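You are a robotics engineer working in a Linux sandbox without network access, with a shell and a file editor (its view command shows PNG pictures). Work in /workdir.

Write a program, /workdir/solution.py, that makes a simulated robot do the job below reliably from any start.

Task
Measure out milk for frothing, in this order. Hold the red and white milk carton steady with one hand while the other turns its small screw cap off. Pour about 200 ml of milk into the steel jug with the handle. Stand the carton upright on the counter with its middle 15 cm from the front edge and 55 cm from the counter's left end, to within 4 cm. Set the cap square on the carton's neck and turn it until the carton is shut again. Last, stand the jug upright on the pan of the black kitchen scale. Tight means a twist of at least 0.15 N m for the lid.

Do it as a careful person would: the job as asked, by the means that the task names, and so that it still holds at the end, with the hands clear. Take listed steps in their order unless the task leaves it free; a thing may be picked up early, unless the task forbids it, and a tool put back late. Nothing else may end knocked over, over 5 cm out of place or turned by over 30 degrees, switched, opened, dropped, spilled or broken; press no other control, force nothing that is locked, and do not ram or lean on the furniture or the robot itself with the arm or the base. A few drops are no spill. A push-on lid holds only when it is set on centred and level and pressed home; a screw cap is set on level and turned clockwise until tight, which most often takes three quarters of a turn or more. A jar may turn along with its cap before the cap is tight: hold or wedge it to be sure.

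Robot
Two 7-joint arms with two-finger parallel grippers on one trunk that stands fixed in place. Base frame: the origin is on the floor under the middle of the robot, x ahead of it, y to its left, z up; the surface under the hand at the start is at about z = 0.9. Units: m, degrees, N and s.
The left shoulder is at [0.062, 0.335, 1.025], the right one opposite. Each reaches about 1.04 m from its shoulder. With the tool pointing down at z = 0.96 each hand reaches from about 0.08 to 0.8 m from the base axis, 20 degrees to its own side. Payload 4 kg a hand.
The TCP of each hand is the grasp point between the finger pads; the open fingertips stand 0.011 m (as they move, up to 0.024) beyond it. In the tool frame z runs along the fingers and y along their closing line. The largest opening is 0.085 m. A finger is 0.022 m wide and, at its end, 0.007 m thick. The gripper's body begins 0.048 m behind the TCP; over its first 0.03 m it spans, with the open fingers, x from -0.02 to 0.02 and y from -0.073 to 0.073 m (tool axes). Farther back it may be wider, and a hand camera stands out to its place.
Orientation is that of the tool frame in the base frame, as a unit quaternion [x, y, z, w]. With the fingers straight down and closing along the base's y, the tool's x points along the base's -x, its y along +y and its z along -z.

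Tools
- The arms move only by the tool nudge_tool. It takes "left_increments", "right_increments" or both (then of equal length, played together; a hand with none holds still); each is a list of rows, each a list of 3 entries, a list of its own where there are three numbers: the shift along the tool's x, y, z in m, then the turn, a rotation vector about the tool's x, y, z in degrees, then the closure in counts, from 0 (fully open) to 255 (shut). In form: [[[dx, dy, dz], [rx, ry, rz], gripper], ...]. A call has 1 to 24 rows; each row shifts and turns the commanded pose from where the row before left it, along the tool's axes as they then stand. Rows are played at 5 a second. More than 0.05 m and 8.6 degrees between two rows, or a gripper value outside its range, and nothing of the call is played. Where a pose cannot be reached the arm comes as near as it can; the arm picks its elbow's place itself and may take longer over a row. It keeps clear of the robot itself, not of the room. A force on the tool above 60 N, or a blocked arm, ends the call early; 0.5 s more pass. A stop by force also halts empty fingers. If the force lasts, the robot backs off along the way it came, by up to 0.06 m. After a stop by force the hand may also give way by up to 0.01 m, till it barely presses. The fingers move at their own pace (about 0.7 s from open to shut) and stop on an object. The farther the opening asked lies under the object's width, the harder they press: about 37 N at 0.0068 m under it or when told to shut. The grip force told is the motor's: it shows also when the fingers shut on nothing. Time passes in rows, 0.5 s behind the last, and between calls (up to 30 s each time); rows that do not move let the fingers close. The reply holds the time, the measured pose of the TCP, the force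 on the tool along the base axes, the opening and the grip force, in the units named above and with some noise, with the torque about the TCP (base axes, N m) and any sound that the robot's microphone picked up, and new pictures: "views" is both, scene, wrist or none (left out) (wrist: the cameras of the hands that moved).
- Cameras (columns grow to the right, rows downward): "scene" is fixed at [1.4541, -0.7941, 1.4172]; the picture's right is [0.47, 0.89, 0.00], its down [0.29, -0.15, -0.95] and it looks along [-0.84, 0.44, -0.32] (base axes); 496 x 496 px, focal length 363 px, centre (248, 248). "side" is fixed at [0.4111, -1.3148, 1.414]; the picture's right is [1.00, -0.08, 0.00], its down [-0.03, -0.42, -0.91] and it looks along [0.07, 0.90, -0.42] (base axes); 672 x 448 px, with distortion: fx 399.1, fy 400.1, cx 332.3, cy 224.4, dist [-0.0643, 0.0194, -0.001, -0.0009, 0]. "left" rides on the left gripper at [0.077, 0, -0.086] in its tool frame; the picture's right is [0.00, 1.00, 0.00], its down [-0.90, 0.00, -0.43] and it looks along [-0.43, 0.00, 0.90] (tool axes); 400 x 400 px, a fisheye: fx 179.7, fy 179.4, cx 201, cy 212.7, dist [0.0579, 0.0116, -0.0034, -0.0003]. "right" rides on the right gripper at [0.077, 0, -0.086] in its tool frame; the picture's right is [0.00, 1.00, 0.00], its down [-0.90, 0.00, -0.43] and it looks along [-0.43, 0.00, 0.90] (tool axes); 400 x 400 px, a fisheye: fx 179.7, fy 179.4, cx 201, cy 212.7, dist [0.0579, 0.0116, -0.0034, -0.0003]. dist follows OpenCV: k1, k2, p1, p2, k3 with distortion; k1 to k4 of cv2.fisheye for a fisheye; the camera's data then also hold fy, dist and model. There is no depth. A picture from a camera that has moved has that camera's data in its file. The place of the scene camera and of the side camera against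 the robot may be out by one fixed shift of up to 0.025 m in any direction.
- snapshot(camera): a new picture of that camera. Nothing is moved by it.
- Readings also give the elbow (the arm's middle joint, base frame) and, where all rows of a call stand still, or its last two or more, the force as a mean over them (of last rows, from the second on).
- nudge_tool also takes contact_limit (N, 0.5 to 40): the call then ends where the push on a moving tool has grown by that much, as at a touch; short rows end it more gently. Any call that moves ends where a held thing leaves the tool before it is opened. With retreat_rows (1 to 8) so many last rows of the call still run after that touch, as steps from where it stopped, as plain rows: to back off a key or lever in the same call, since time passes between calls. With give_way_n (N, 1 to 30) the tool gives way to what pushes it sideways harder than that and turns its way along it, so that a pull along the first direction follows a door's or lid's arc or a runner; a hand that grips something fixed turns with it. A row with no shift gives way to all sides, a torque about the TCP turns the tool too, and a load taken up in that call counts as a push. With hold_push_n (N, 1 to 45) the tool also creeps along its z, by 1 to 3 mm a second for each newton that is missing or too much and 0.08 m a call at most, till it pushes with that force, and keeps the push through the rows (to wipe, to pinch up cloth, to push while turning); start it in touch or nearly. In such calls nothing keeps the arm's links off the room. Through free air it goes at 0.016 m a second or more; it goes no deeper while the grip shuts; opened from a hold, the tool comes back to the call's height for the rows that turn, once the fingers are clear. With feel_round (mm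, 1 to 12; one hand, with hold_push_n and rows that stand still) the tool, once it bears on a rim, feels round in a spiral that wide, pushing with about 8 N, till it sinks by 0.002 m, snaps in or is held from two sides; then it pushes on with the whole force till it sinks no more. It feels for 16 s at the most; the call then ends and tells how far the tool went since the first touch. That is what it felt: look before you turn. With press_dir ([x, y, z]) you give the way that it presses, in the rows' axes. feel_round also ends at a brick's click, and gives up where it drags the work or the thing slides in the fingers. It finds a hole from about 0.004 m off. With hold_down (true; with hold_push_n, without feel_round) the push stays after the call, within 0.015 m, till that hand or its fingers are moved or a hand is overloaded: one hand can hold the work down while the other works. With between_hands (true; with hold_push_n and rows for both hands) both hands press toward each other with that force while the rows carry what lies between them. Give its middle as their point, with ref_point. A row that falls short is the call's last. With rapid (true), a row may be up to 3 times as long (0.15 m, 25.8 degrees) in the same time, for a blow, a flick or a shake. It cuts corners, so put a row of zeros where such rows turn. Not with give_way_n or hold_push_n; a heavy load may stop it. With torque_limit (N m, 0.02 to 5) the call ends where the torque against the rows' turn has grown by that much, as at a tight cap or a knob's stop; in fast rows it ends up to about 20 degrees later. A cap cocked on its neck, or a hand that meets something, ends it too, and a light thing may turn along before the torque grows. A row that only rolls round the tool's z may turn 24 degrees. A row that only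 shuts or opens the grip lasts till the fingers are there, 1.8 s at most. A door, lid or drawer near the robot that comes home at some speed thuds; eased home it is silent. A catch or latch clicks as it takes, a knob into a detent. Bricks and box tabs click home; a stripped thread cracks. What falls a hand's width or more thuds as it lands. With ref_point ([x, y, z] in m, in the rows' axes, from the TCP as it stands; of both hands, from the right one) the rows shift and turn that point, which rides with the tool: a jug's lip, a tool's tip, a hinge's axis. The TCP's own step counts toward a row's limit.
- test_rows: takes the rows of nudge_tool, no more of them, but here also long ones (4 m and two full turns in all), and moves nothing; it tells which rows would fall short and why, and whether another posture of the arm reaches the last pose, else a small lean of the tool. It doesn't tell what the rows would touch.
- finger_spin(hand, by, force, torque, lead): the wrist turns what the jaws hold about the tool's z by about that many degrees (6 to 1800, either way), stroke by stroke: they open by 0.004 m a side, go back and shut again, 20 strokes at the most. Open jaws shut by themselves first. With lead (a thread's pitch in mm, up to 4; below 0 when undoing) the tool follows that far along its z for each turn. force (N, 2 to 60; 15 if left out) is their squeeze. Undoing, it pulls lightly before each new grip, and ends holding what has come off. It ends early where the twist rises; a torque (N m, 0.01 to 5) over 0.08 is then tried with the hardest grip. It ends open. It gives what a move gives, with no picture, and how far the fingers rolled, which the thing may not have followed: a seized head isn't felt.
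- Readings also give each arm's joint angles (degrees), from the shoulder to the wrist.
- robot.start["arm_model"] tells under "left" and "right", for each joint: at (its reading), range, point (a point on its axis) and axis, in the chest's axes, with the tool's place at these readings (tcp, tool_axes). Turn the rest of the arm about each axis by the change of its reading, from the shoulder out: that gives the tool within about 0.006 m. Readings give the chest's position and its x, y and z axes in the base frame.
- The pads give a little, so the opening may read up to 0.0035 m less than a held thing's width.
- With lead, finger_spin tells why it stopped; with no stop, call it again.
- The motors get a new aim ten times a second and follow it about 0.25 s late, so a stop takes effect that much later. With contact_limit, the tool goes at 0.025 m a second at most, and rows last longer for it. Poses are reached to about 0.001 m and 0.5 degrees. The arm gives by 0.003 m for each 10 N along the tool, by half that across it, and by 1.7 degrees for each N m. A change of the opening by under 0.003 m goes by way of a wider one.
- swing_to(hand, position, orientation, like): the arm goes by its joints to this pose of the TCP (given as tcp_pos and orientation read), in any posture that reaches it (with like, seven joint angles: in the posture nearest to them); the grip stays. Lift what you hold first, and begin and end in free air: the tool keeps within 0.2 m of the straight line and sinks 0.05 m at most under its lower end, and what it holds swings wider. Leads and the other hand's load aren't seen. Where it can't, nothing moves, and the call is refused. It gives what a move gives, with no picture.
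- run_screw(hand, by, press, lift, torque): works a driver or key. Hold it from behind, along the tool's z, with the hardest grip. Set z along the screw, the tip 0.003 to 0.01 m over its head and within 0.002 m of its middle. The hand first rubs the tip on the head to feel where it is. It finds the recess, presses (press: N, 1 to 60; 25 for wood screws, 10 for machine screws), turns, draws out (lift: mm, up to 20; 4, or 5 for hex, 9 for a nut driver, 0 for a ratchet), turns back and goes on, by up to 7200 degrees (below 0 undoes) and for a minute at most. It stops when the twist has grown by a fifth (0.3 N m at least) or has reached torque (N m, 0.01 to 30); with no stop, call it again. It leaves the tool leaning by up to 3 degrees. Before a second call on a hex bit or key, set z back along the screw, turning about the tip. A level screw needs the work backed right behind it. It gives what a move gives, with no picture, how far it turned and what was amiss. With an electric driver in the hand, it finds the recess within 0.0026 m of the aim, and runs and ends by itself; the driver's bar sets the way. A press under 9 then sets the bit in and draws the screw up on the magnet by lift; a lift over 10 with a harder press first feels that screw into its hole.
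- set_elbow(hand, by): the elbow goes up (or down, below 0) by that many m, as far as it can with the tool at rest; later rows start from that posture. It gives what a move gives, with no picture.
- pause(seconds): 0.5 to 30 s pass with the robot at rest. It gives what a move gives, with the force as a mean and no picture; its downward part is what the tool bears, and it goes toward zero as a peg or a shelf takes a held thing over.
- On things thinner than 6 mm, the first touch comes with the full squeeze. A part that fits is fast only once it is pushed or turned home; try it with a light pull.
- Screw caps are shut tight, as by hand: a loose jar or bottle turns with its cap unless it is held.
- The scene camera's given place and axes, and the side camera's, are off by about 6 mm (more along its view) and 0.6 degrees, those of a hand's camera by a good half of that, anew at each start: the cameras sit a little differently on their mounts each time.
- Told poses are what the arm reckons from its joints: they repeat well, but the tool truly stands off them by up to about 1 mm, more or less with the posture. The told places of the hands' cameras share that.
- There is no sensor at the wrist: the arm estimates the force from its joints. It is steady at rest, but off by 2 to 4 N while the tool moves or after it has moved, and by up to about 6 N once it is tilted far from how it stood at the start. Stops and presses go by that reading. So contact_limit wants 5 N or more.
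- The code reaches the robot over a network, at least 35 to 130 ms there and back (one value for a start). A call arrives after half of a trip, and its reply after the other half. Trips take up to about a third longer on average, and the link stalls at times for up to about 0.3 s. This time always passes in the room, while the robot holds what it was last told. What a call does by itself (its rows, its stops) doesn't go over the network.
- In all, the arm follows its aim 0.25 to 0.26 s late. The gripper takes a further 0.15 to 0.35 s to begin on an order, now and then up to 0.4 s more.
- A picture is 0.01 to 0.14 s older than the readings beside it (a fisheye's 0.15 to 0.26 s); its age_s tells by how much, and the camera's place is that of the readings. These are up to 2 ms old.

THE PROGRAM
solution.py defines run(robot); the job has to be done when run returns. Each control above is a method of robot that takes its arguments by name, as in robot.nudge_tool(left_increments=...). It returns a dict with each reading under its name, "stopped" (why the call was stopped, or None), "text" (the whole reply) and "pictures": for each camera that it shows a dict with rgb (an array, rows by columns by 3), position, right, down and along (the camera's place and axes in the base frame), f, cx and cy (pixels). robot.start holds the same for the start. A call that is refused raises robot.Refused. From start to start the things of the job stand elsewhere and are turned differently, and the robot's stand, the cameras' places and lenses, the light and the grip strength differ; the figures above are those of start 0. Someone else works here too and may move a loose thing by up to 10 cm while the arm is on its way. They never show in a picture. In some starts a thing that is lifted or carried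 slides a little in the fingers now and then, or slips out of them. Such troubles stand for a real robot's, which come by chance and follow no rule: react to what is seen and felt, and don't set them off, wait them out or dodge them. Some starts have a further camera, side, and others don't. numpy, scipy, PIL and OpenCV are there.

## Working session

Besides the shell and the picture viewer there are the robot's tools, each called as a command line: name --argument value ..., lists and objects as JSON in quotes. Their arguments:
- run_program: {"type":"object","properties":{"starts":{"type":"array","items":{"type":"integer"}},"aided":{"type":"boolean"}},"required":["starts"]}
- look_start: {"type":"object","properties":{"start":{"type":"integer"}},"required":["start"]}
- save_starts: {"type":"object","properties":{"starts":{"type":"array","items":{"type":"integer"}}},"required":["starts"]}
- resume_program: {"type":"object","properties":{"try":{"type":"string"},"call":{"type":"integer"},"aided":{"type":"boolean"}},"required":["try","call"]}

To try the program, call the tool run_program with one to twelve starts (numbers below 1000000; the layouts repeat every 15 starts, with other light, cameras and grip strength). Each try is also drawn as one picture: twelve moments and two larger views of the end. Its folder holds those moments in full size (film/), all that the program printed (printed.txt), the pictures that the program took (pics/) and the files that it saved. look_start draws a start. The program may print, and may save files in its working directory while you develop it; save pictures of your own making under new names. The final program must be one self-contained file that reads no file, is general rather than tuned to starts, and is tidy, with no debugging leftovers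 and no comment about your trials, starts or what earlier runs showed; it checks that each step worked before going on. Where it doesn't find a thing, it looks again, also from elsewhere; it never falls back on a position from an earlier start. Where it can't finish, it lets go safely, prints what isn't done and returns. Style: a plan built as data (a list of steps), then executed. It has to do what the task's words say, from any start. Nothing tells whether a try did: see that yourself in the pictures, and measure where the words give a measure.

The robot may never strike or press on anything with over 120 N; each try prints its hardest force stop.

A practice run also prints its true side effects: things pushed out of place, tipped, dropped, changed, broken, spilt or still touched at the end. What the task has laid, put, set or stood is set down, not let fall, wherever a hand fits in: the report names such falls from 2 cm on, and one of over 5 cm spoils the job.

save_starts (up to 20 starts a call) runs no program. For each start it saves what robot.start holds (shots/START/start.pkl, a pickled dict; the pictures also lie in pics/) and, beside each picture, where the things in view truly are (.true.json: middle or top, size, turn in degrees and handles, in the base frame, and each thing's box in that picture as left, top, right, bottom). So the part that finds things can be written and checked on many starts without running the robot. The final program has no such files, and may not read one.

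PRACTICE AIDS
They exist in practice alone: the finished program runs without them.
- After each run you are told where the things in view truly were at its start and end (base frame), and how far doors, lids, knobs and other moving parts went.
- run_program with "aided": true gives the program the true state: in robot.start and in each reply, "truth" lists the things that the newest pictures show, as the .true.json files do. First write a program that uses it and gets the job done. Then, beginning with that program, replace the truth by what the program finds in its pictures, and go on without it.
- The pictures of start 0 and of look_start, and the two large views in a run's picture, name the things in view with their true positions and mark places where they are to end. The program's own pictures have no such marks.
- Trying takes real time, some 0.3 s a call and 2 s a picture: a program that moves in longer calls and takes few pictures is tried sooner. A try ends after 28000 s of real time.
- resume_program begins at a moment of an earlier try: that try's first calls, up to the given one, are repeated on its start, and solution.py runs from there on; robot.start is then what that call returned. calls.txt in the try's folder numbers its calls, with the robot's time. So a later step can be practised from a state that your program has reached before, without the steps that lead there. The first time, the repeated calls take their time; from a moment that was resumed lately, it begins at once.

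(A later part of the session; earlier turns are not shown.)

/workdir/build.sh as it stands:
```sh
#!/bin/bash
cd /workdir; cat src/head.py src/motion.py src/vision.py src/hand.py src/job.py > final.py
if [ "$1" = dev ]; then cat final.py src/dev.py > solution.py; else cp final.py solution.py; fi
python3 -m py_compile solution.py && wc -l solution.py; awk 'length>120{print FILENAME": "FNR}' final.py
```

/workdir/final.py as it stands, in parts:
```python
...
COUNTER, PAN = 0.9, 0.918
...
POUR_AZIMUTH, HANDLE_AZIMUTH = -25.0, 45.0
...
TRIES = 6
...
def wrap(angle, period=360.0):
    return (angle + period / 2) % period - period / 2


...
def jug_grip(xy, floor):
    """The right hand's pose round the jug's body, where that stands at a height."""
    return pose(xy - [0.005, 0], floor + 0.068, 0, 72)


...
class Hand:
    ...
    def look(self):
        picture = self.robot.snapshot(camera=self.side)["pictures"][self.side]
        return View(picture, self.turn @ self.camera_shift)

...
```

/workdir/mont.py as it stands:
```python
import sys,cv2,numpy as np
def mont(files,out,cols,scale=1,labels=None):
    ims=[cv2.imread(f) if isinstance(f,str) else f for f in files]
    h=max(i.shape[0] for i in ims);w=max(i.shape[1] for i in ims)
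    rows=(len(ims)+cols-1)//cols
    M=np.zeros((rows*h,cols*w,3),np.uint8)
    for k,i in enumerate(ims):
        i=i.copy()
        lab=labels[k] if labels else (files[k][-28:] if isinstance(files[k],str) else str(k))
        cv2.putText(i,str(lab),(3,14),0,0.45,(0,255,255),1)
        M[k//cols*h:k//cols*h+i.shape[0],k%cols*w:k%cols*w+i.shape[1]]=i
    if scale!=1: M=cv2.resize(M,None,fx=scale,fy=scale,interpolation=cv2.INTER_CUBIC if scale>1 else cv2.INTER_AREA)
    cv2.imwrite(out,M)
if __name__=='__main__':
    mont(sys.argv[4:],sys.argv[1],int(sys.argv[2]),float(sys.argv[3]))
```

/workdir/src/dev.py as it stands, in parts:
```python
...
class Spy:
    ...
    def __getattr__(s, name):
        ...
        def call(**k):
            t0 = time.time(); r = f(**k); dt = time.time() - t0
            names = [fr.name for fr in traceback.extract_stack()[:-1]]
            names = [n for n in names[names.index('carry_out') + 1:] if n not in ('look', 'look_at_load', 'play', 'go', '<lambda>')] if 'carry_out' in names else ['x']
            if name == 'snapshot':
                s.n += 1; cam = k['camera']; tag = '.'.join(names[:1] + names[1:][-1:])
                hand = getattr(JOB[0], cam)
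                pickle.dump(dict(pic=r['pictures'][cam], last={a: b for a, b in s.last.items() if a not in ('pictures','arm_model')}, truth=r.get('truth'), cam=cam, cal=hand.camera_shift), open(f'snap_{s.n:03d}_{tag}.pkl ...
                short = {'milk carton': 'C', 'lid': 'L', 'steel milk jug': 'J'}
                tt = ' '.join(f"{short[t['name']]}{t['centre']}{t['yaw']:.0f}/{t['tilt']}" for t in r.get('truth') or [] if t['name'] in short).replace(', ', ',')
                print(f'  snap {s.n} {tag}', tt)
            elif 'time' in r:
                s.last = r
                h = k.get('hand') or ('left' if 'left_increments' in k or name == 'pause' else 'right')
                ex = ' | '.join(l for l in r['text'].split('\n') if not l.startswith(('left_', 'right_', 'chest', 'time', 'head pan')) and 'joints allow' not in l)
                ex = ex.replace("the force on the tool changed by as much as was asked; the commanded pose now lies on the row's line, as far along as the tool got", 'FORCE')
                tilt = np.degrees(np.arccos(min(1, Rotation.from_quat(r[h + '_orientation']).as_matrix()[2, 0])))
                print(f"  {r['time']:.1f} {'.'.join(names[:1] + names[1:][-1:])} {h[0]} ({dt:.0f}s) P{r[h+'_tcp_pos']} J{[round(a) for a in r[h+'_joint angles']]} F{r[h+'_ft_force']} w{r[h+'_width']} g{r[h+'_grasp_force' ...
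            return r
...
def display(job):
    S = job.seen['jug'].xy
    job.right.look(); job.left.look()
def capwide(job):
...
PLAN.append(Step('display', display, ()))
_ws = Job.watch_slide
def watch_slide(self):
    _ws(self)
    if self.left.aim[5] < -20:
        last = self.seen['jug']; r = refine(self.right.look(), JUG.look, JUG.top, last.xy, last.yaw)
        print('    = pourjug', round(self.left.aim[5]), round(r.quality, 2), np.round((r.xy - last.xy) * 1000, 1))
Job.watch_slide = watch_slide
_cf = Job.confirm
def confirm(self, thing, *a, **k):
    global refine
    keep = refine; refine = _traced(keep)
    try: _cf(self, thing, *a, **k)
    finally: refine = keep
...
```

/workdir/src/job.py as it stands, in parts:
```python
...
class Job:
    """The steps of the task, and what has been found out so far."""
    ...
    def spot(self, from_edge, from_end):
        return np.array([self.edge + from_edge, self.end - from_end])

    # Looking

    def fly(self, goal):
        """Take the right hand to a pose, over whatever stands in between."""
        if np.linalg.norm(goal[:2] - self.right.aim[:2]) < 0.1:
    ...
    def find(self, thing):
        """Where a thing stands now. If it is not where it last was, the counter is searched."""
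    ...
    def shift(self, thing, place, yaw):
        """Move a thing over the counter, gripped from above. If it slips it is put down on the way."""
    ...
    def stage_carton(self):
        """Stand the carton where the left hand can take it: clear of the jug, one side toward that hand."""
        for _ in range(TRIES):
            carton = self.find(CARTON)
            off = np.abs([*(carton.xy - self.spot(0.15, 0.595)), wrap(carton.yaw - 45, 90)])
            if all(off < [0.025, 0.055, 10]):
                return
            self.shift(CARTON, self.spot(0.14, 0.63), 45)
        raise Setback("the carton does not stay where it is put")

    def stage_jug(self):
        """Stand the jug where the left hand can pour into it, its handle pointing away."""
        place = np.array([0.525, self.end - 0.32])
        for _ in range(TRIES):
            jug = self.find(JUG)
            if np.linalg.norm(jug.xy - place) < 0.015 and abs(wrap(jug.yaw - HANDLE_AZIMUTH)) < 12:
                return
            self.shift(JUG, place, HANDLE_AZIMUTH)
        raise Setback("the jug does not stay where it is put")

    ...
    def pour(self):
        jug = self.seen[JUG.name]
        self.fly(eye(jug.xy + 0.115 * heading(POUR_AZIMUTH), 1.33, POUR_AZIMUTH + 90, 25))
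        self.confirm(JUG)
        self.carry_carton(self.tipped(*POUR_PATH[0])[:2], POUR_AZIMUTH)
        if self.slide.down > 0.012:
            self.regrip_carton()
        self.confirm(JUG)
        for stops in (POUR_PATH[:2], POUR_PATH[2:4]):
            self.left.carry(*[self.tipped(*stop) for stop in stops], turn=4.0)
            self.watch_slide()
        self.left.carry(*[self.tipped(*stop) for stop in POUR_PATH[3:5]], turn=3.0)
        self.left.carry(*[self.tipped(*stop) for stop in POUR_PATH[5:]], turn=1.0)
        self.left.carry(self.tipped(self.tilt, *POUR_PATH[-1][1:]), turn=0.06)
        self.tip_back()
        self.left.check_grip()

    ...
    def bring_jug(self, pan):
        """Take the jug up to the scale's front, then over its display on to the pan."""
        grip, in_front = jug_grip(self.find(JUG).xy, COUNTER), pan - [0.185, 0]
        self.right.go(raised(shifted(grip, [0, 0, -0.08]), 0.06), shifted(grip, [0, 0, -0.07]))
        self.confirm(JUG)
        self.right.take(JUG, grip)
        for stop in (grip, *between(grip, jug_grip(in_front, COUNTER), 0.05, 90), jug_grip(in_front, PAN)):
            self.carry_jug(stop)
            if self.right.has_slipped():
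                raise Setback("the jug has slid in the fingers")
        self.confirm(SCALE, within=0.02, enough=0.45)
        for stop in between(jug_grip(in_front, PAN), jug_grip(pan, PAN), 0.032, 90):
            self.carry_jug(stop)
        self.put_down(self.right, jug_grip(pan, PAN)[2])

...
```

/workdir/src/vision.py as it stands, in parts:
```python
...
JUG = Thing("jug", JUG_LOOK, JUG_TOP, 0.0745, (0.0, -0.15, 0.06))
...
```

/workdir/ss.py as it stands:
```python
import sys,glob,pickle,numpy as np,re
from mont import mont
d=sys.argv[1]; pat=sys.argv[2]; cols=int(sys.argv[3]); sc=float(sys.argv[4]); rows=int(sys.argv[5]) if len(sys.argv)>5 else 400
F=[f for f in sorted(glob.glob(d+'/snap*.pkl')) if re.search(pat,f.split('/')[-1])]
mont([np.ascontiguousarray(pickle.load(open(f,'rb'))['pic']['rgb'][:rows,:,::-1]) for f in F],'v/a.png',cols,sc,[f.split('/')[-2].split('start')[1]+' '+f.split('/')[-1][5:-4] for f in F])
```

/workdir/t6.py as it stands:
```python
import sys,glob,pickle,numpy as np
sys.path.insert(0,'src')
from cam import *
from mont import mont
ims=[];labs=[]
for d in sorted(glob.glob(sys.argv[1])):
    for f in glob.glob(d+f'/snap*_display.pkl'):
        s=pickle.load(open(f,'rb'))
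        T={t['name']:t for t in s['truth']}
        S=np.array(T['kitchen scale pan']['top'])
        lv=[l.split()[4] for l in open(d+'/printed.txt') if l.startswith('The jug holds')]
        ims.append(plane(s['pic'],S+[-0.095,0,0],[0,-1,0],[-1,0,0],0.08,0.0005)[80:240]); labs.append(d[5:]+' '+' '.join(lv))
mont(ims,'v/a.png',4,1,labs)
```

resume_program --try "016_start1" --call 125 --aided true

```text
start 1: the program ran to its end; ended at 328 s after 35 calls; force stops 0; side effects: none; picture: runs/018_start1/film.png
truly, at the start (base frame, m): milk carton middle [0.521, -0.415, 1.016], turned -138.0 degrees; steel milk jug middle [0.509, 0.088, 0.955], turned 109.0 degrees; counter front strip top [0.48, -0.4, 0.9], turned -90.0 degrees; kitchen scale pan top [0.768, 0.099, 0.918], turned -90.0 degrees; lid middle [0.521, -0.415, 1.131], turned -138.0 degrees; kitchen scale tare button middle [0.664, 0.044, 0.919], slid to -0.0 (shut 0.0, open 0.002)
truly, at the end (base frame, m): milk carton middle [0.506, -0.304, 1.016], turned -135.0 degrees; steel milk jug middle [0.777, 0.114, 0.973], turned 53.0 degrees; counter front strip top [0.48, -0.4, 0.9], turned -90.0 degrees; kitchen scale pan top [0.768, 0.099, 0.918], turned -90.0 degrees; lid middle [0.506, -0.304, 1.131], turned 138.0 degrees; pump switch middle [0.704, -0.546, 0.948], turned to 90.0 degrees (shut 0.0, open 90.0); right tray key middle [0.705, -0.502, 0.942], slid to -0.0 (shut 0.0, open 0.002); middle tray key middle [0.705, -0.458, 0.942], slid to -0.0 (shut 0.0, open 0.002)
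truly, parts that move: kitchen scale tare button slides from 0 (shut) to 2 (open) mm: -0 at the start, -0 to -0 on the way, -0 at the end; left counter drawer slides from 0 (shut) to 380 (open) mm: 0 at the start, 0 to 0 on the way, 0 at the end; left tray key slides from 0 (shut) to 2 (open) mm: -0 at the start, -0 to -0 on the way, -0 at the end; ice key slides from 0 (shut) to 2 (open) mm: -0 at the start, -0 to -0 on the way, -0 at the end; small spray bottle trigger turns from 0 (shut) to 20 (open) degrees: -0 at the start, -0 to -0 on the way, -0 at the end; pump switch turns from 0 (shut) to 90 (open) degrees: 90 at the start, 90 to 90 on the way, 90 at the end; right tray key slides from 0 (shut) to 2 (open) mm: -0 at the start, -0 to -0 on the way, -0 at the end; middle tray key slides from 0 (shut) to 2 (open) mm: -0 at the start, -0 to -0 on the way, -0 at the end
107,109,72,-144] F[-1.0,3.9,-5.0] w0.0781 g40.5  
  299.8 weigh.carry r (4s) P[0.5749,0.0988,0.9804] J[49,46,-21,98,108,72,-138] F[-2.5,4.1,-4.0] w0.0781 g41.2  
  301.0 weigh.carry r (3s) P[0.5755,0.0993,0.9979] J[49,45,-21,97,106,72,-136] F[-1.6,3.8,-4.2] w0.0781 g40.8  
  snap 4 weigh.confirm C[0.506,-0.304,1.016]-135/0 J[0.592,0.114,0.985]53/1 L[0.506,-0.304,1.131]138/0
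    = refine [0.7472 0.0991] -0.2386 0.9568 0.9072
  302.4 weigh.carry r (3s) P[0.6067,0.0995,0.9981] J[47,46,-20,94,107,68,-133] F[-2.0,3.8,-3.9] w0.0781 g41.0  
  303.8 weigh.carry r (3s) P[0.637,0.0991,0.9979] J[45,47,-20,91,109,65,-131] F[-2.5,4.2,-4.0] w0.0781 g40.7  
  305.9 weigh.carry r (5s) P[0.6664,0.0998,0.998] J[43,48,-19,87,110,62,-130] F[-1.2,4.5,-4.6] w0.0781 g40.2  
  307.2 weigh.carry r (5s) P[0.7,0.099,0.9982] J[41,50,-18,82,110,59,-126] F[-2.6,3.5,-3.6] w0.0781 g40.6  
  308.8 weigh.carry r (5s) P[0.7299,0.0989,0.9981] J[39,52,-18,78,110,57,-123] F[-2.0,4.4,-4.3] w0.0781 g40.7  
  310.1 weigh.carry r (5s) P[0.7605,0.0997,0.9987] J[38,55,-17,72,109,54,-120] F[-2.6,4.6,-3.9] w0.0781 g40.3  
  311.8 weigh.feel r (5s) P[0.7605,0.0993,0.9865] J[38,56,-17,73,111,54,-122] F[-2.7,3.4,-0.3] w0.0781 g40.5  stopped in row 4 (right hand): FORCE
  313.7 weigh.jaws r (4s) P[0.7605,0.0993,0.9864] J[38,56,-17,73,111,54,-122] F[-2.1,4.2,1.1] w0.0853 g0.1  
  314.9 weigh.back_off r (2s) P[0.6938,0.0985,1.0076] J[41,49,-18,84,109,59,-126] F[-1.2,4.7,0.3] w0.0853 g0.1  
  316.4 weigh r (2s) P[0.6525,0.1018,1.0862] J[31,40,-35,69,72,59,-79] F[-1.8,2.5,0.8] w0.0853 g0.0  
  snap 5 weigh.confirm C[0.506,-0.304,1.016]-135/0 J[0.777,0.114,0.973]53/0 L[0.506,-0.304,1.131]138/0
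    = refine [0.7647 0.0996] 55.3395 1.0196 0.8293
stand the jug on the scale True
  snap 6 display C[0.506,-0.304,1.016]-135/0 J[0.777,0.114,0.973]53/0 L[0.506,-0.304,1.131]138/0
  snap 7 display C[0.506,-0.304,1.016]-135/0 J[0.777,0.114,0.973]53/0 L[0.506,-0.304,1.131]138/0
display True
  317.3 recover.jaws r (1s) P[0.6527,0.1015,1.0864] J[31,40,-35,69,72,59,-79] F[-1.6,2.5,-0.2] w0.0853 g0.1  
  320.3 recover.feel r (5s) P[0.6055,0.0966,1.1244] J[32,33,-36,73,70,62,-81] F[-0.8,1.8,-1.2] w0.0853 g0.0  
  322.6 recover r (4s) P[0.391,-0.0725,1.2213] J[5,7,-50,72,21,89,-47] F[-0.6,2.3,0.4] w0.0853 g0.2  
  325.8 recover.swing r (7s) P[0.3979,-0.3306,1.2671] J[-3,-4,-2,72,0,98,1] F[-0.7,1.4,0.0] w0.0853 g0.1  
  327.6 recover.fly r (2s) P[0.3979,-0.4802,1.2663] J[-16,1,15,67,-8,99,29] F[-0.6,1.1,-0.1] w0.0853 g0.1  
True
```

```bash
cd /workdir && python3 ss.py 'runs/018_start1' 'confirm|display' 3 1.0
```

```text
(no output)
```

View /workdir/v/a.png

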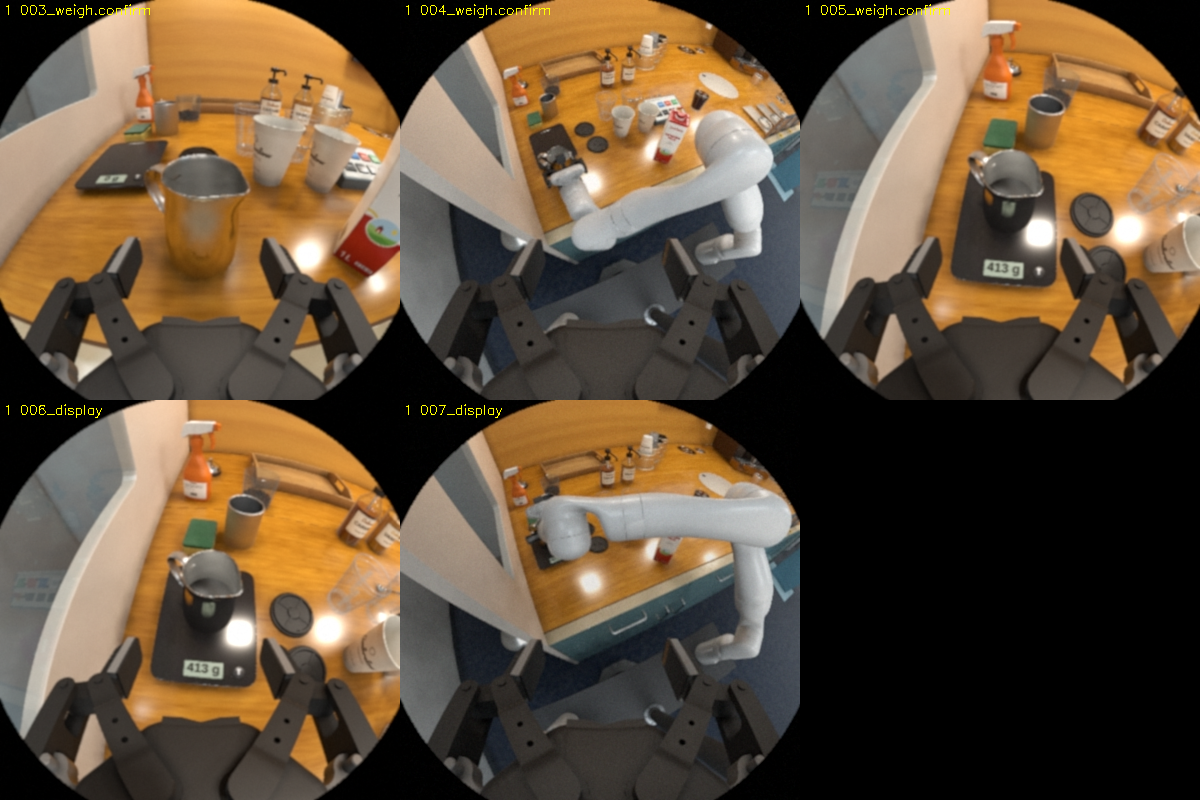

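```bash
cd /workdir && python3 - <<'E'
def sub(f,a,b):
    s=open(f).read(); assert s.count(a)==1,(f,a,s.count(a)); open(f,'w').write(s.replace(a,b))
sub('src/job.py','''        return np.array([self.edge + from_edge, self.end - from_end])
''','''        return np.array([self.edge + from_edge, self.end - from_end])

    @property
    def pouring_place(self):
        return np.array([0.525, self.end - 0.32])
''')
sub('src/job.py','''        place = np.array([0.525, self.end - 0.32])
        for _ in range(TRIES):
            jug = self.find(JUG)
            if np.linalg.norm(jug.xy - place) < 0.015 and abs(wrap(jug.yaw - HANDLE_AZIMUTH)) < 12:
                return
            self.shift(JUG, place, HANDLE_AZIMUTH)
''','''        for _ in range(TRIES):
            jug = self.find(JUG)
            if np.linalg.norm(jug.xy - self.pouring_place) < 0.015 and abs(wrap(jug.yaw - HANDLE_AZIMUTH)) < 12:
                return
            self.shift(JUG, self.pouring_place, HANDLE_AZIMUTH)
''')
sub('src/job.py','''        grip, in_front = jug_grip(self.find(JUG).xy, COUNTER), pan - [0.185, 0]
''','''        jug, in_front = self.find(JUG), pan - [0.185, 0]
        if abs(jug.yaw) > 60 or any(jug.xy < self.pouring_place - 0.02) or any(jug.xy > in_front + 0.02):
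            self.stage_jug()
        grip = jug_grip(self.seen[JUG.name].xy, COUNTER)
''')
sub('src/job.py','''turn=4.0)
            self.watch_slide()
''','''turn=4.0)
            self.watch_slide()
            self.confirm(JUG)
''')
s=open('src/dev.py').read()
a=s.index('_ws = Job.watch_slide'); b=s.index('_cf = Job.confirm')
s=s[:a]+s[b:]
s=s.replace("job.right.look(); job.left.look()","job.right.look()")
s=s.replace("""f't{tilt:.2f}' if h == 'left' else ''""","""f't{tilt:.2f}' if h == 'left' else f"E{[round(a,2) for a in r['right_elbow']]}".replace(' ','')""")
open('src/dev.py','w').write(s)
E
./build.sh dev
```

```text
1039 solution.py
```

run_program --starts '[0,5,8,9,12,13]' --aided true

```text
start 0: the program ran to its end; ended at 346 s after 163 calls; force stops 0; side effects: none; picture: runs/019_start0/film.png
truly, at the start (base frame, m): milk carton middle [0.505, -0.229, 1.016], turned 162.0 degrees; steel milk jug middle [0.495, 0.219, 0.955], turned -141.0 degrees; counter front strip top [0.48, -0.3, 0.9], turned -90.0 degrees; kitchen scale pan top [0.768, 0.26, 0.918], turned -90.0 degrees; lid middle [0.505, -0.229, 1.131], turned 162.0 degrees; paper cup middle [0.68, -0.16, 0.959], turned -100.0 degrees
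truly, at the end (base frame, m): milk carton middle [0.501, -0.2, 1.016], turned 135.0 degrees; steel milk jug middle [0.777, 0.275, 0.973], turned 45.0 degrees; counter front strip top [0.48, -0.3, 0.9], turned -90.0 degrees; kitchen scale pan top [0.768, 0.26, 0.918], turned -90.0 degrees; kitchen scale tare button middle [0.664, 0.205, 0.919], slid to -0.0 (shut 0.0, open 0.002); kitchen scale middle [0.75, 0.26, 0.909], turned -90.0 degrees; cup lid middle [0.67, 0.08, 0.906], turned -75.0 degrees; cup lid middle [0.78, 0.095, 0.906], turned 10.0 degrees; sponge middle [0.95, 0.29, 0.916]; paper cup middle [0.695, -0.045, 0.959], turned -80.0 degrees; steel spoon pot middle [0.97, 0.2, 0.95], turned -90.0 degrees; plastic cup middle [0.82, -0.03, 0.959], turned -40.0 degrees; left counter drawer middle [0.537, 0.032, 0.744], slid to 0.0 (shut 0.0, open 0.38)
truly, parts that move: left tray key slides from 0 (shut) to 2 (open) mm: -0 at the start, -0 to -0 on the way, -0 at the end; middle tray key slides from 0 (shut) to 2 (open) mm: -0 at the start, -0 to -0 on the way, -0 at the end; ice key slides from 0 (shut) to 2 (open) mm: -0 at the start, -0 to -0 on the way, -0 at the end; right tray key slides from 0 (shut) to 2 (open) mm: -0 at the start, -0 to -0 on the way, -0 at the end; cold water key slides from 0 (shut) to 2 (open) mm: -0 at the start, -0 to -0 on the way, -0 at the end; pump switch turns from 0 (shut) to 90 (open) degrees: 90 at the start, 90 to 90 on the way, 90 at the end; hot tap key slides from 0 (shut) to 2 (open) mm: -0 at the start, -0 to -0 on the way, -0 at the end; soda key slides from 0 (shut) to 2 (open) mm: -0 at the start, -0 to -0 on the way, -0 at the end
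                                                                                                                                                                                                                                                                                                                                                                                                                                                                                                                                                                                                                                                                                                                                                                                                                                                                                                                                                                                                                                                                                                                                                                                                                                                                                                                                                                                                                                                                                                                                                                                                                                                                                                                                                                                                                                                                                                                                                                                                                                                                                                                                                                                                                                                                                                                                                                                                                                                                                                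                                                                                                end

start 5: the program ran to its end; ended at 331 s after 152 calls; force stops 0; side effects: none; picture: runs/019_start5/film.png
truly, at the start (base frame, m): milk carton middle [0.524, -0.27, 1.016], turned 44.0 degrees; steel milk jug middle [0.489, -0.12, 0.955], turned 179.0 degrees; counter front strip top [0.48, -0.4, 0.9], turned -90.0 degrees; kitchen scale pan top [0.768, 0.103, 0.918], turned -90.0 degrees; lid middle [0.524, -0.27, 1.131], turned 44.0 degrees; kitchen scale tare button middle [0.664, 0.048, 0.919], slid to -0.0 (shut 0.0, open 0.002)
truly, at the end (base frame, m): milk carton middle [0.506, -0.305, 1.016], turned 45.0 degrees; steel milk jug middle [0.779, 0.118, 0.973], turned 46.0 degrees; counter front strip top [0.48, -0.4, 0.9], turned -90.0 degrees; kitchen scale pan top [0.768, 0.103, 0.918], turned -90.0 degrees; kitchen scale tare button middle [0.664, 0.048, 0.919], slid to -0.0 (shut 0.0, open 0.002); kitchen scale middle [0.75, 0.103, 0.909], turned -90.0 degrees; cup lid middle [0.67, -0.077, 0.906], turned -75.0 degrees; cup lid middle [0.78, -0.062, 0.906], turned 10.0 degrees; sponge middle [0.95, 0.133, 0.916]; paper cup middle [0.695, -0.202, 0.959], turned -80.0 degrees; steel spoon pot middle [0.97, 0.043, 0.95], turned -90.0 degrees; plastic cup middle [0.82, -0.187, 0.959], turned -40.0 degrees; left counter drawer middle [0.537, -0.068, 0.744], slid to 0.0 (shut 0.0, open 0.38); lid middle [0.506, -0.305, 1.131], turned -43.0 degrees; paper cup middle [0.68, -0.317, 0.959], turned -100.0 degrees
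truly, parts that move: kitchen scale tare button slides from 0 (shut) to 2 (open) mm: -0 at the start, -0 to -0 on the way, -0 at the end; left tray key slides from 0 (shut) to 2 (open) mm: -0 at the start, -0 to -0 on the way, -0 at the end; middle tray key slides from 0 (shut) to 2 (open) mm: -0 at the start, -0 to -0 on the way, -0 at the end; ice key slides from 0 (shut) to 2 (open) mm: -0 at the start, -0 to -0 on the way, -0 at the end; right tray key slides from 0 (shut) to 2 (open) mm: -0 at the start, -0 to -0 on the way, -0 at the end; cold water key slides from 0 (shut) to 2 (open) mm: -0 at the start, -0 to -0 on the way, -0 at the end; pump switch turns from 0 (shut) to 90 (open) degrees: 90 at the start, 90 to 90 on the way, 90 at the end; hot tap key slides from 0 (shut) to 2 (open) mm: -0 at the start, -0 to -0 on the way, -0 at the end
                                                                                                                                                                                                                                                                                                                                                                                                                                                                                                                                                                                                                                                                                                                                                                                                                                                                                                                                                                                                                                                                                                                                                                                                                                                                                                                                                                                                                                                                                                                                                                                              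                                                                                                                                                                                                                                                                                                                                                                                                                                                                                                                                                                                                                                                                                                                                                                                                                                                                                                                                                                                                  end

start 8: the program ran to its end; ended at 482 s after 234 calls; force stops 0; side effects: none; picture: runs/019_start8/film.png
truly, at the start (base frame, m): milk carton middle [0.505, -0.27, 1.016], turned 12.0 degrees; steel milk jug middle [0.515, 0.148, 0.955], turned 27.0 degrees; counter front strip top [0.48, -0.3, 0.9], turned -90.0 degrees; kitchen scale pan top [0.768, 0.192, 0.918], turned -90.0 degrees; lid middle [0.505, -0.27, 1.131], turned 12.0 degrees; kitchen scale tare button middle [0.664, 0.137, 0.919], slid to -0.0 (shut 0.0, open 0.002)
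truly, at the end (base frame, m): milk carton middle [0.508, -0.209, 1.016], turned 45.0 degrees; steel milk jug middle [0.779, 0.204, 0.973], turned 45.0 degrees; counter front strip top [0.48, -0.3, 0.9], turned -90.0 degrees; kitchen scale pan top [0.768, 0.192, 0.918], turned -90.0 degrees; kitchen scale tare button middle [0.664, 0.137, 0.919], slid to -0.0 (shut 0.0, open 0.002); kitchen scale middle [0.75, 0.192, 0.909], turned -90.0 degrees; cup lid middle [0.67, 0.012, 0.906], turned -75.0 degrees; cup lid middle [0.78, 0.027, 0.906], turned 10.0 degrees; paper cup middle [0.695, -0.113, 0.959], turned -80.0 degrees; sponge middle [0.95, 0.222, 0.916]; steel spoon pot middle [0.97, 0.132, 0.95], turned -90.0 degrees; plastic cup middle [0.82, -0.098, 0.959], turned -40.0 degrees; left counter drawer middle [0.537, 0.032, 0.744], slid to 0.0 (shut 0.0, open 0.38); lid middle [0.508, -0.209, 1.131], turned -41.0 degrees; paper cup middle [0.68, -0.228, 0.959], turned -100.0 degrees
truly, parts that move: kitchen scale tare button slides from 0 (shut) to 2 (open) mm: -0 at the start, -0 to -0 on the way, -0 at the end; left tray key slides from 0 (shut) to 2 (open) mm: -0 at the start, -0 to -0 on the way, -0 at the end; middle tray key slides from 0 (shut) to 2 (open) mm: -0 at the start, -0 to -0 on the way, -0 at the end; right tray key slides from 0 (shut) to 2 (open) mm: -0 at the start, -0 to -0 on the way, -0 at the end; ice key slides from 0 (shut) to 2 (open) mm: -0 at the start, -0 to -0 on the way, -0 at the end; pump switch turns from 0 (shut) to 90 (open) degrees: 90 at the start, 90 to 90 on the way, 90 at the end; cold water key slides from 0 (shut) to 2 (open) mm: -0 at the start, -0 to -0 on the way, -0 at the end; hot tap key slides from 0 (shut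) to 2 (open) mm: -0 at the start, -0 to -0 on the way, -0 at the end
                                                                                                                                                                                                                                                                                                                                                                                                                                                                                                                                                                                                                                                                                                                                                                                                                                                                                                                                                                                                                                                                                                                                                                                                                                                                                                                                                                                                                                                                                                                                                                                                                                                                                                                                                                                                                                                                                                                                                                                                                                                                                                                                                                                                                                                                                                                                                                                                                          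                                                                                                                                                                      end

start 9: the program ran to its end; ended at 423 s after 220 calls; force stops 0; side effects: none; picture: runs/019_start9/film.png
truly, at the start (base frame, m): milk carton middle [0.496, -0.271, 1.016], turned -2.0 degrees; steel milk jug middle [0.453, -0.008, 0.955], turned -24.0 degrees; counter front strip top [0.48, -0.3, 0.9], turned -90.0 degrees; kitchen scale pan top [0.768, 0.26, 0.918], turned -90.0 degrees; lid middle [0.496, -0.271, 1.131], turned -2.0 degrees; cup lid middle [0.67, 0.08, 0.906], turned -75.0 degrees
truly, at the end (base frame, m): milk carton middle [0.508, -0.191, 1.016], turned -46.0 degrees; steel milk jug middle [0.783, 0.28, 0.973], turned 48.0 degrees; counter front strip top [0.48, -0.3, 0.9], turned -90.0 degrees; kitchen scale pan top [0.768, 0.26, 0.918], turned -90.0 degrees; kitchen scale tare button middle [0.664, 0.205, 0.919], slid to -0.0 (shut 0.0, open 0.002); kitchen scale middle [0.75, 0.26, 0.909], turned -90.0 degrees; cup lid middle [0.67, 0.08, 0.906], turned -75.0 degrees; cup lid middle [0.78, 0.095, 0.906], turned 10.0 degrees; sponge middle [0.95, 0.29, 0.916]; paper cup middle [0.695, -0.045, 0.959], turned -80.0 degrees; steel spoon pot middle [0.97, 0.2, 0.95], turned -90.0 degrees; plastic cup middle [0.82, -0.03, 0.959], turned -40.0 degrees; left counter drawer middle [0.537, 0.032, 0.744], slid to 0.0 (shut 0.0, open 0.38)
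truly, parts that move: left tray key slides from 0 (shut) to 2 (open) mm: -0 at the start, -0 to -0 on the way, -0 at the end; middle tray key slides from 0 (shut) to 2 (open) mm: -0 at the start, -0 to -0 on the way, -0 at the end; right tray key slides from 0 (shut) to 2 (open) mm: -0 at the start, -0 to -0 on the way, -0 at the end; ice key slides from 0 (shut) to 2 (open) mm: -0 at the start, -0 to -0 on the way, -0 at the end; pump switch turns from 0 (shut) to 90 (open) degrees: 90 at the start, 90 to 90 on the way, 90 at the end; cold water key slides from 0 (shut) to 2 (open) mm: -0 at the start, -0 to -0 on the way, -0 at the end; hot tap key slides from 0 (shut) to 2 (open) mm: -0 at the start, -0 to -0 on the way, -0 at the end; soda key slides from 0 (shut) to 2 (open) mm: -0 at the start, -0 to -0 on the way, -0 at the end
                                                                                                                                                                                                                                                                                                                                                                                                                                                                                                                                                                                                                                                                                                                                                                                                                                                                                                                                                                                                                                                                                                                                                                                                                                                                                                                                                                                                                                                                                                                                                                                                               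                                                                                                                                                                                                                                                                                                                                                                                                                                                                                                                                                                                                                                                                                                                                                                                                                                                                                                                                                                                 end

start 12: the program ran to its end; ended at 321 s after 152 calls; force stops 0; side effects: none; picture: runs/019_start12/film.png
truly, at the start (base frame, m): milk carton middle [0.581, -0.285, 1.016], turned 45.0 degrees; steel milk jug middle [0.574, 0.092, 0.955], turned 86.0 degrees; counter front strip top [0.53, -0.35, 0.9], turned -90.0 degrees; kitchen scale pan top [0.841, 0.18, 0.918], turned -90.0 degrees; lid middle [0.581, -0.285, 1.131], turned 45.0 degrees
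truly, at the end (base frame, m): milk carton middle [0.55, -0.253, 1.016], turned 45.0 degrees; steel milk jug middle [0.852, 0.192, 0.973], turned 46.0 degrees; counter front strip top [0.53, -0.35, 0.9], turned -90.0 degrees; kitchen scale pan top [0.841, 0.18, 0.918], turned -90.0 degrees; kitchen scale tare button middle [0.737, 0.125, 0.919], slid to -0.0 (shut 0.0, open 0.002); kitchen scale middle [0.823, 0.18, 0.909], turned -90.0 degrees; cup lid middle [0.743, 0.0, 0.906], turned -75.0 degrees; cup lid middle [0.853, 0.015, 0.906], turned 10.0 degrees; sponge middle [1.023, 0.21, 0.916]; paper cup middle [0.768, -0.125, 0.959], turned -80.0 degrees; steel spoon pot middle [1.043, 0.12, 0.95], turned -90.0 degrees; plastic cup middle [0.893, -0.11, 0.959], turned -40.0 degrees; left counter drawer middle [0.587, -0.018, 0.744], slid to 0.0 (shut 0.0, open 0.38); paper cup middle [0.753, -0.24, 0.959], turned -100.0 degrees
truly, parts that move: left tray key slides from 0 (shut) to 2 (open) mm: -0 at the start, -0 to -0 on the way, -0 at the end; middle tray key slides from 0 (shut) to 2 (open) mm: -0 at the start, -0 to -0 on the way, -0 at the end; ice key slides from 0 (shut) to 2 (open) mm: -0 at the start, -0 to -0 on the way, -0 at the end; right tray key slides from 0 (shut) to 2 (open) mm: -0 at the start, -0 to -0 on the way, -0 at the end; cold water key slides from 0 (shut) to 2 (open) mm: -0 at the start, -0 to -0 on the way, -0 at the end; pump switch turns from 0 (shut) to 90 (open) degrees: 90 at the start, 90 to 90 on the way, 90 at the end; hot tap key slides from 0 (shut) to 2 (open) mm: -0 at the start, -0 to -0 on the way, -0 at the end; soda key slides from 0 (shut) to 2 (open) mm: -0 at the start, -0 to -0 on the way, -0 at the end
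                                                                                                                                                                                                                                                                                                                                                                                                                                                                                                                                                                                                                                                                                                                                                                                                                                                                                                                                                                                                                                                                                                                                                                                                                                                                                                                                                                                                                                                                                                                                                                                                                                                                                                                                                                                                                                                                                                                                                                                                                                                                                                                                                                                                                                                                                                                                                                                                                                                                                                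                                                                                                end

start 13: the program ran to its end; ended at 328 s after 152 calls; force stops 0; side effects: none; picture: runs/019_start13/film.png
truly, at the start (base frame, m): milk carton middle [0.582, -0.4, 1.016], turned -112.0 degrees; steel milk jug middle [0.479, -0.001, 0.955], turned -21.0 degrees; counter front strip top [0.53, -0.4, 0.9], turned -90.0 degrees; kitchen scale pan top [0.818, 0.096, 0.918], turned -90.0 degrees; lid middle [0.582, -0.4, 1.131], turned -112.0 degrees
truly, at the end (base frame, m): milk carton middle [0.555, -0.302, 1.016], turned -135.0 degrees; steel milk jug middle [0.83, 0.111, 0.973], turned 45.0 degrees; counter front strip top [0.53, -0.4, 0.9], turned -90.0 degrees; kitchen scale pan top [0.818, 0.096, 0.918], turned -90.0 degrees; kitchen scale tare button middle [0.714, 0.041, 0.919], slid to -0.0 (shut 0.0, open 0.002); kitchen scale middle [0.8, 0.096, 0.909], turned -90.0 degrees; cup lid middle [0.72, -0.084, 0.906], turned -75.0 degrees; cup lid middle [0.83, -0.069, 0.906], turned 10.0 degrees; sponge middle [1.0, 0.126, 0.916]; paper cup middle [0.745, -0.209, 0.959], turned -80.0 degrees; steel spoon pot middle [1.02, 0.036, 0.95], turned -90.0 degrees; plastic cup middle [0.87, -0.194, 0.959], turned -40.0 degrees; left counter drawer middle [0.587, -0.068, 0.744], slid to 0.0 (shut 0.0, open 0.38); lid middle [0.555, -0.302, 1.131], turned 138.0 degrees
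truly, parts that move: left tray key slides from 0 (shut) to 2 (open) mm: -0 at the start, -0 to -0 on the way, -0 at the end; middle tray key slides from 0 (shut) to 2 (open) mm: -0 at the start, -0 to -0 on the way, -0 at the end; right tray key slides from 0 (shut) to 2 (open) mm: -0 at the start, -0 to -0 on the way, -0 at the end; pump switch turns from 0 (shut) to 90 (open) degrees: 90 at the start, 90 to 90 on the way, 90 at the end; ice key slides from 0 (shut) to 2 (open) mm: -0 at the start, -0 to -0 on the way, -0 at the end; cold water key slides from 0 (shut) to 2 (open) mm: -0 at the start, -0 to -0 on the way, -0 at the end; hot tap key slides from 0 (shut) to 2 (open) mm: -0 at the start, -0 to -0 on the way, -0 at the end; soda key slides from 0 (shut) to 2 (open) mm: -0 at the start, -0 to -0 on the way, -0 at the end
                                                                                                                                                                                                                                                                                                                                                                                                                                                                                                                                                                                                                                                                                                                                                                                                                                                                                                                                                                                                                                                                                                                                                                                                                                                                                                                                                                                                                                                                                                                                                                                                               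                                                                                                                                                                                                                                                                                                                                                                                                                                                                                                                                                                                                                                                                                                                                                                                                                                                                                                                                                                                 end
```

```bash
cd /workdir; for d in runs/019*; do echo == $d; grep -E "^(While|Not|The)" $d/printed.txt | cut -c1-200; grep -A1 -E "snap [0-9]+ weigh.confirm" $d/printed.txt | grep refine; grep "weigh.jaws" $d/printed.txt | cut -c1-170; done; python3 t6.py 'runs/019*'
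```

```text
== runs/019_start0
The jug holds about 196 ml.
The job is done.
    = refine [0.5248 0.0307] 41.5783 1.0132 0.5258
    = refine [0.7482 0.2601] -0.501 0.9798 0.866
    = refine [0.7644 0.2638] 46.0825 1.038 0.8293
  319.5 weigh.jaws r (3s) P[0.5205,0.0299,0.9684] J[70,39,6,116,105,60,-156] F[-3.0,2.0,1.0] w0.0784 g36.4 E[0.16,-0.08,1.35] 
  343.2 weigh.jaws r (4s) P[0.7596,0.2625,0.9808] J[56,76,0,24,75,54,-89] F[-2.9,1.7,1.2] w0.0851 g0.1 E[0.29,0.0,1.13] 
== runs/019_start12
The jug holds about 205 ml.
The job is done.
    = refine [ 0.5225 -0.0241] 45.2582 0.9856 0.5052
    = refine [0.8303 0.1826] -1.4111 0.9571 0.9278
    = refine [0.8438 0.1804] 44.8539 1.0788 0.9024
  293.2 weigh.jaws r (3s) P[0.5205,-0.0241,0.9684] J[53,37,-11,125,112,70,-159] F[-7.2,-0.6,-0.2] w0.078 g28.2 E[0.22,-0.13,1.36] 
  318.0 weigh.jaws r (4s) P[0.8365,0.179,0.9848] J[44,72,-11,34,90,48,-94] F[-4.7,-0.9,0.6] w0.0852 g0.0 E[0.35,-0.06,1.16] 
== runs/019_start13
The jug holds about 206 ml.
The job is done.
    = refine [ 0.5226 -0.0734] 42.2474 0.9827 0.5155
    = refine [0.7954 0.0979] 0.0941 0.9556 0.8557
    = refine [0.8187 0.0979] 45.1102 1.0554 0.9268
  303.4 weigh.jaws r (3s) P[0.5198,-0.074,0.9681] J[41,37,-22,132,118,78,-162] F[-1.6,-1.5,-3.4] w0.0785 g32.1 E[0.26,-0.17,1.36] 
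  324.9 weigh.jaws r (4s) P[0.8119,0.0977,0.9862] J[35,60,-18,63,109,50,-115] F[1.2,-1.0,-2.3] w0.0852 g0.0 E[0.36,-0.13,1.24] 
== runs/019_start5
The jug holds about 204 ml.
The job is done.
    = refine [ 0.5216 -0.0714] 43.8403 0.9843 0.5258
    = refine [0.7427 0.1086] 0.4343 0.9564 0.9278
    = refine [0.7643 0.1046] 47.179 0.9968 0.9512
  308.0 weigh.jaws r (3s) P[0.5201,-0.0709,0.968] J[47,36,-13,132,118,72,-164] F[2.2,0.9,-1.1] w0.0784 g36.3 E[0.23,-0.15,1.37] 
  328.3 weigh.jaws r (5s) P[0.7621,0.1041,0.9855] J[42,55,-10,72,106,50,-122] F[2.2,2.6,-0.3] w0.0851 g0.0 E[0.32,-0.1,1.27] 
== runs/019_start8
While trying to pour the milk into the jug: the carton has shifted in the fingers
While trying to pour the milk into the jug: the carton has shifted in the fingers
The jug holds about 199 ml.
The job is done.
    = refine [0.5242 0.0209] 44.9542 0.9947 0.4742
    = refine [0.7497 0.1933] 0.0961 0.9629 0.9381
    = refine [0.7643 0.1894] 45.7695 1.0124 0.9024
  458.3 weigh.jaws r (3s) P[0.5215,0.0216,0.968] J[62,39,-4,117,107,65,-156] F[-2.6,0.5,-0.4] w0.0785 g43.6 E[0.19,-0.1,1.35] 
  479.6 weigh.jaws r (5s) P[0.7624,0.1906,0.9863] J[50,64,-4,51,90,51,-107] F[-1.7,0.2,-0.6] w0.0851 g0.0 E[0.3,-0.04,1.21] 
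== runs/019_start9
While trying to pour the milk into the jug: the carton has shifted in the fingers
The jug holds about 216 ml.
The job is done.
    = refine [0.5286 0.0414] 44.8798 1.0157 0.6082
    = refine [0.7542 0.2685] -0.1968 0.9711 0.7526
    = refine [0.7724 0.2699] 49.3063 1.0628 0.8293
  394.3 weigh.jaws r (4s) P[0.521,0.0434,0.968] J[71,40,7,114,103,59,-154] F[0.7,2.9,0.4] w0.0785 g40.4 E[0.15,-0.07,1.35] 
  419.9 weigh.jaws r (3s) P[0.765,0.2667,0.989] J[55,78,0,18,72,55,-85] F[1.1,1.2,0.5] w0.0852 g0.0 E[0.3,0.01,1.12] 
```

View /workdir/v/a.png

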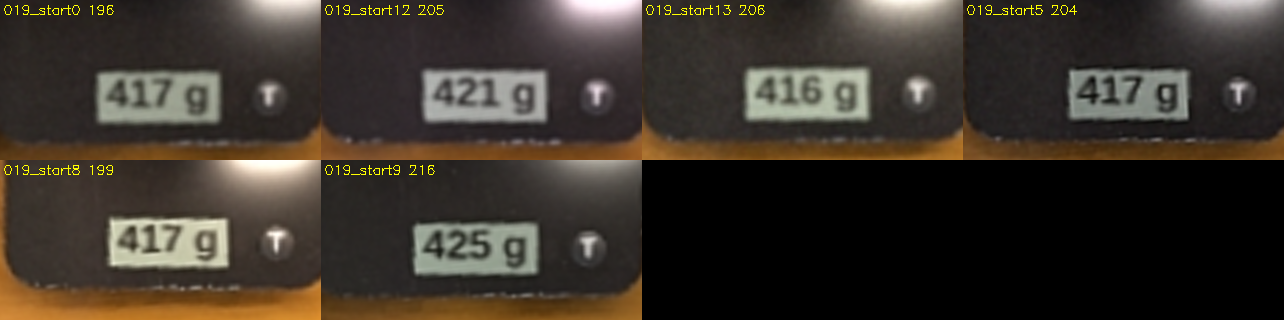

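```bash
cd /workdir && python3 - <<'E'
import json,glob
for k in range(15):
    T={}
    for f in glob.glob(f'shots/{k}/**/*.true.json',recursive=True)+glob.glob(f'shots/{k+15}/**/*.true.json',recursive=True):
        d=json.load(open(f))
        for t in (d if isinstance(d,list) else d.get('things',d.get('truth',[]))): T[t['name']]=t
    s=T['counter front strip']['top']; e,w=s[0]-.13,s[1]+.65
    p=T['kitchen scale pan']['top'] if 'kitchen scale pan' in T else None
    c=T['milk carton']['centre']; j=T['steel milk jug']['centre']
    print(k,round(e,2),round(w,2),'pan',p[:2],round(p[0]-e,3),round(w-p[1],3),'C',round(c[0]-e,3),round(w-c[1],3),'J',round(j[0]-e,3),round(w-j[1],3))
E
grep -E "weigh" runs/019_start0/printed.txt | tail -16 | cut -c1-220;  grep -E "weigh" runs/019_start9/printed.txt | tail -16 | cut -c1-220
```

```text
0 0.35 0.35 pan [0.768, 0.26] 0.418 0.09 C 0.155 0.579 J 0.145 0.131
1 0.35 0.25 pan [0.768, 0.099] 0.418 0.151 C 0.171 0.665 J 0.159 0.162
2 0.35 0.3 pan [0.768, 0.151] 0.418 0.149 C 0.164 0.605 J 0.061 0.371
3 0.35 0.25 pan [0.768, 0.104] 0.418 0.146 C 0.181 0.524 J 0.127 0.254
4 0.4 0.25 pan [0.818, 0.098] 0.418 0.152 C 0.153 0.559 J 0.098 0.25
5 0.35 0.25 pan [0.768, 0.103] 0.418 0.147 C 0.174 0.52 J 0.139 0.37
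6 0.4 0.25 pan [0.818, 0.104] 0.418 0.146 C 0.173 0.547 J 0.11 0.21
7 0.4 0.3 pan [0.818, 0.201] 0.418 0.099 C 0.15 0.617 J 0.145 0.267
8 0.35 0.35 pan [0.768, 0.192] 0.418 0.158 C 0.155 0.62 J 0.165 0.202
9 0.35 0.35 pan [0.768, 0.26] 0.418 0.09 C 0.146 0.621 J 0.103 0.358
10 0.35 0.25 pan [0.768, 0.145] 0.418 0.105 C 0.139 0.554 J 0.08 0.194
11 0.35 0.3 pan [0.748, 0.18] 0.398 0.12 C 0.172 0.502 J 0.073 0.302
12 0.4 0.3 pan [0.841, 0.18] 0.441 0.12 C 0.181 0.585 J 0.174 0.208
13 0.4 0.25 pan [0.818, 0.096] 0.418 0.154 C 0.182 0.65 J 0.079 0.251
14 0.4 0.25 pan [0.818, 0.146] 0.418 0.104 C 0.145 0.67 J 0.122 0.222
  325.3 weigh.carry r (3s) P[0.5525,0.169,0.9805] J[71,49,4,87,90,59,-132] F[-2.8,1.5,-3.4] w0.0784 g36.2 E[0.17,-0.03,1.3] 
  326.9 weigh.carry r (3s) P[0.5642,0.2159,0.9793] J[71,54,4,75,87,61,-125] F[-2.6,2.0,-4.4] w0.0784 g37.5 E[0.18,-0.01,1.27] 
  328.4 weigh.carry r (3s) P[0.5736,0.2622,0.9792] J[70,59,2,62,82,62,-117] F[-3.4,2.0,-3.9] w0.0784 g36.3 E[0.19,0.01,1.24] 
  329.6 weigh.carry r (2s) P[0.5747,0.2627,0.9997] J[70,58,2,61,82,63,-114] F[-2.3,1.9,-5.0] w0.0784 g37.0 E[0.19,0.01,1.25] 
  snap 46 weigh.confirm C[0.501,-0.2,1.016]135/0 J[0.592,0.276,0.986]45/0
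  331.3 weigh.carry r (3s) P[0.605,0.2619,0.9975] J[68,60,2,57,81,61,-111] F[-2.2,1.2,-3.2] w0.0784 g36.0 E[0.2,0.0,1.24] 
  332.8 weigh.carry r (4s) P[0.6367,0.2622,0.9979] J[65,62,2,53,81,59,-108] F[-2.4,2.0,-3.2] w0.0784 g36.4 E[0.22,0.01,1.22] 
  334.4 weigh.carry r (4s) P[0.6674,0.2633,0.9979] J[63,64,2,47,80,58,-104] F[-2.1,1.2,-4.2] w0.0784 g36.4 E[0.24,0.0,1.21] 
  335.9 weigh.carry r (3s) P[0.6973,0.2618,0.9985] J[60,66,1,42,78,56,-100] F[-2.4,1.9,-4.6] w0.0784 g36.8 E[0.26,0.0,1.19] 
  337.4 weigh.carry r (4s) P[0.7284,0.2618,0.9976] J[58,70,1,34,77,55,-95] F[-2.5,1.1,-3.8] w0.0784 g37.0 E[0.28,0.0,1.17] 
  339.8 weigh.carry r (4s) P[0.7595,0.2631,0.9992] J[55,75,-1,22,74,56,-86] F[-2.6,2.4,-3.5] w0.0784 g36.8 E[0.3,0.0,1.13] 
  341.2 weigh.feel r (3s) P[0.7598,0.2623,0.9863] J[56,76,0,23,74,55,-88] F[-2.7,1.4,-0.4] w0.0784 g36.5 E[0.3,0.0,1.13] 
  343.2 weigh.jaws r (4s) P[0.7596,0.2625,0.9808] J[56,76,0,24,75,54,-89] F[-2.9,1.7,1.2] w0.0851 g0.1 E[0.29,0.0,1.13] 
  344.6 weigh.back_off r (2s) P[0.693,0.2614,1.0045] J[60,66,1,43,80,57,-101] F[-2.6,1.6,-0.6] w0.0851 g0.0 E[0.25,0.0,1.2] 
  346.1 weigh r (2s) P[0.6508,0.2644,1.0847] J[55,61,-17,21,57,72,-60] F[-1.8,1.3,0.2] w0.0851 g0.1 E[0.27,-0.03,1.23] 
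  snap 47 weigh.confirm C[0.501,-0.2,1.016]135/0 J[0.777,0.275,0.973]45/0
  403.3 weigh.carry r (3s) P[0.581,0.2669,0.98] J[70,60,3,60,82,62,-115] F[0.7,1.6,-3.3] w0.0785 g40.0 E[0.19,0.01,1.23] 
  404.4 weigh.carry r (2s) P[0.5805,0.2673,0.9986] J[70,59,3,59,81,62,-113] F[0.5,3.0,-5.1] w0.0785 g40.7 E[0.19,0.01,1.24] 
  snap 63 weigh.confirm C[0.508,-0.191,1.016]-46/0 J[0.599,0.281,0.985]47/0
  405.8 weigh.carry r (3s) P[0.6117,0.2666,0.9976] J[68,61,3,55,80,60,-109] F[0.2,2.4,-3.7] w0.0785 g40.4 E[0.21,0.01,1.23] 
  407.2 weigh.carry r (3s) P[0.6423,0.2675,0.9985] J[65,63,3,50,80,59,-107] F[-0.7,3.0,-5.2] w0.0785 g40.6 E[0.22,0.01,1.22] 
  408.5 weigh.carry r (3s) P[0.6727,0.2669,0.9974] J[63,65,3,45,78,57,-103] F[1.2,2.7,-4.8] w0.0785 g40.1 E[0.24,0.01,1.2] 
  410.0 weigh.carry r (4s) P[0.7042,0.2668,0.9985] J[60,68,2,38,77,56,-98] F[0.3,1.1,-3.7] w0.078 g38.9 E[0.26,0.01,1.18] 
  411.5 weigh.carry r (4s) P[0.7349,0.2667,1.0008] J[58,72,1,30,75,56,-91] F[0.4,0.6,-3.8] w0.078 g38.5 E[0.28,0.0,1.16] 
  413.8 weigh.carry r (7s) P[0.7653,0.2669,0.9892] J[55,79,-2,14,71,57,-80] F[0.5,2.1,-2.4] w0.078 g38.8 E[0.3,0.01,1.11] 
  415.6 weigh.feel r (5s) P[0.7661,0.2674,0.9903] J[55,78,0,18,72,55,-85] F[1.0,1.5,-3.1] w0.078 g38.3 E[0.3,0.01,1.11] 
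  416.3 weigh.settle r (2s) P[0.7651,0.2673,0.9898] J[55,78,0,17,72,56,-84] F[1.1,1.7,-4.3] w0.078 g38.7 E[0.3,0.01,1.11] 
  418.7 weigh.feel r (7s) P[0.7649,0.2668,0.9888] J[55,78,0,18,72,55,-85] F[0.5,2.6,-0.8] w0.078 g38.7 E[0.3,0.01,1.12] stopped in row 1 (right hand): FORCE
  419.9 weigh.jaws r (3s) P[0.765,0.2667,0.989] J[55,78,0,18,72,55,-85] F[1.1,1.2,0.5] w0.0852 g0.0 E[0.3,0.01,1.12] 
  421.0 weigh.back_off r (3s) P[0.699,0.267,1.0105] J[61,66,4,40,75,55,-98] F[0.4,3.0,0.6] w0.0852 g0.1 E[0.25,0.01,1.19] 
  422.6 weigh r (2s) P[0.6564,0.2684,1.0849] J[56,63,-14,15,54,73,-57] F[-0.3,2.1,0.5] w0.0852 g0.0 E[0.27,-0.02,1.22] 
  snap 64 weigh.confirm C[0.508,-0.191,1.016]-46/0 J[0.783,0.28,0.973]48/0
```

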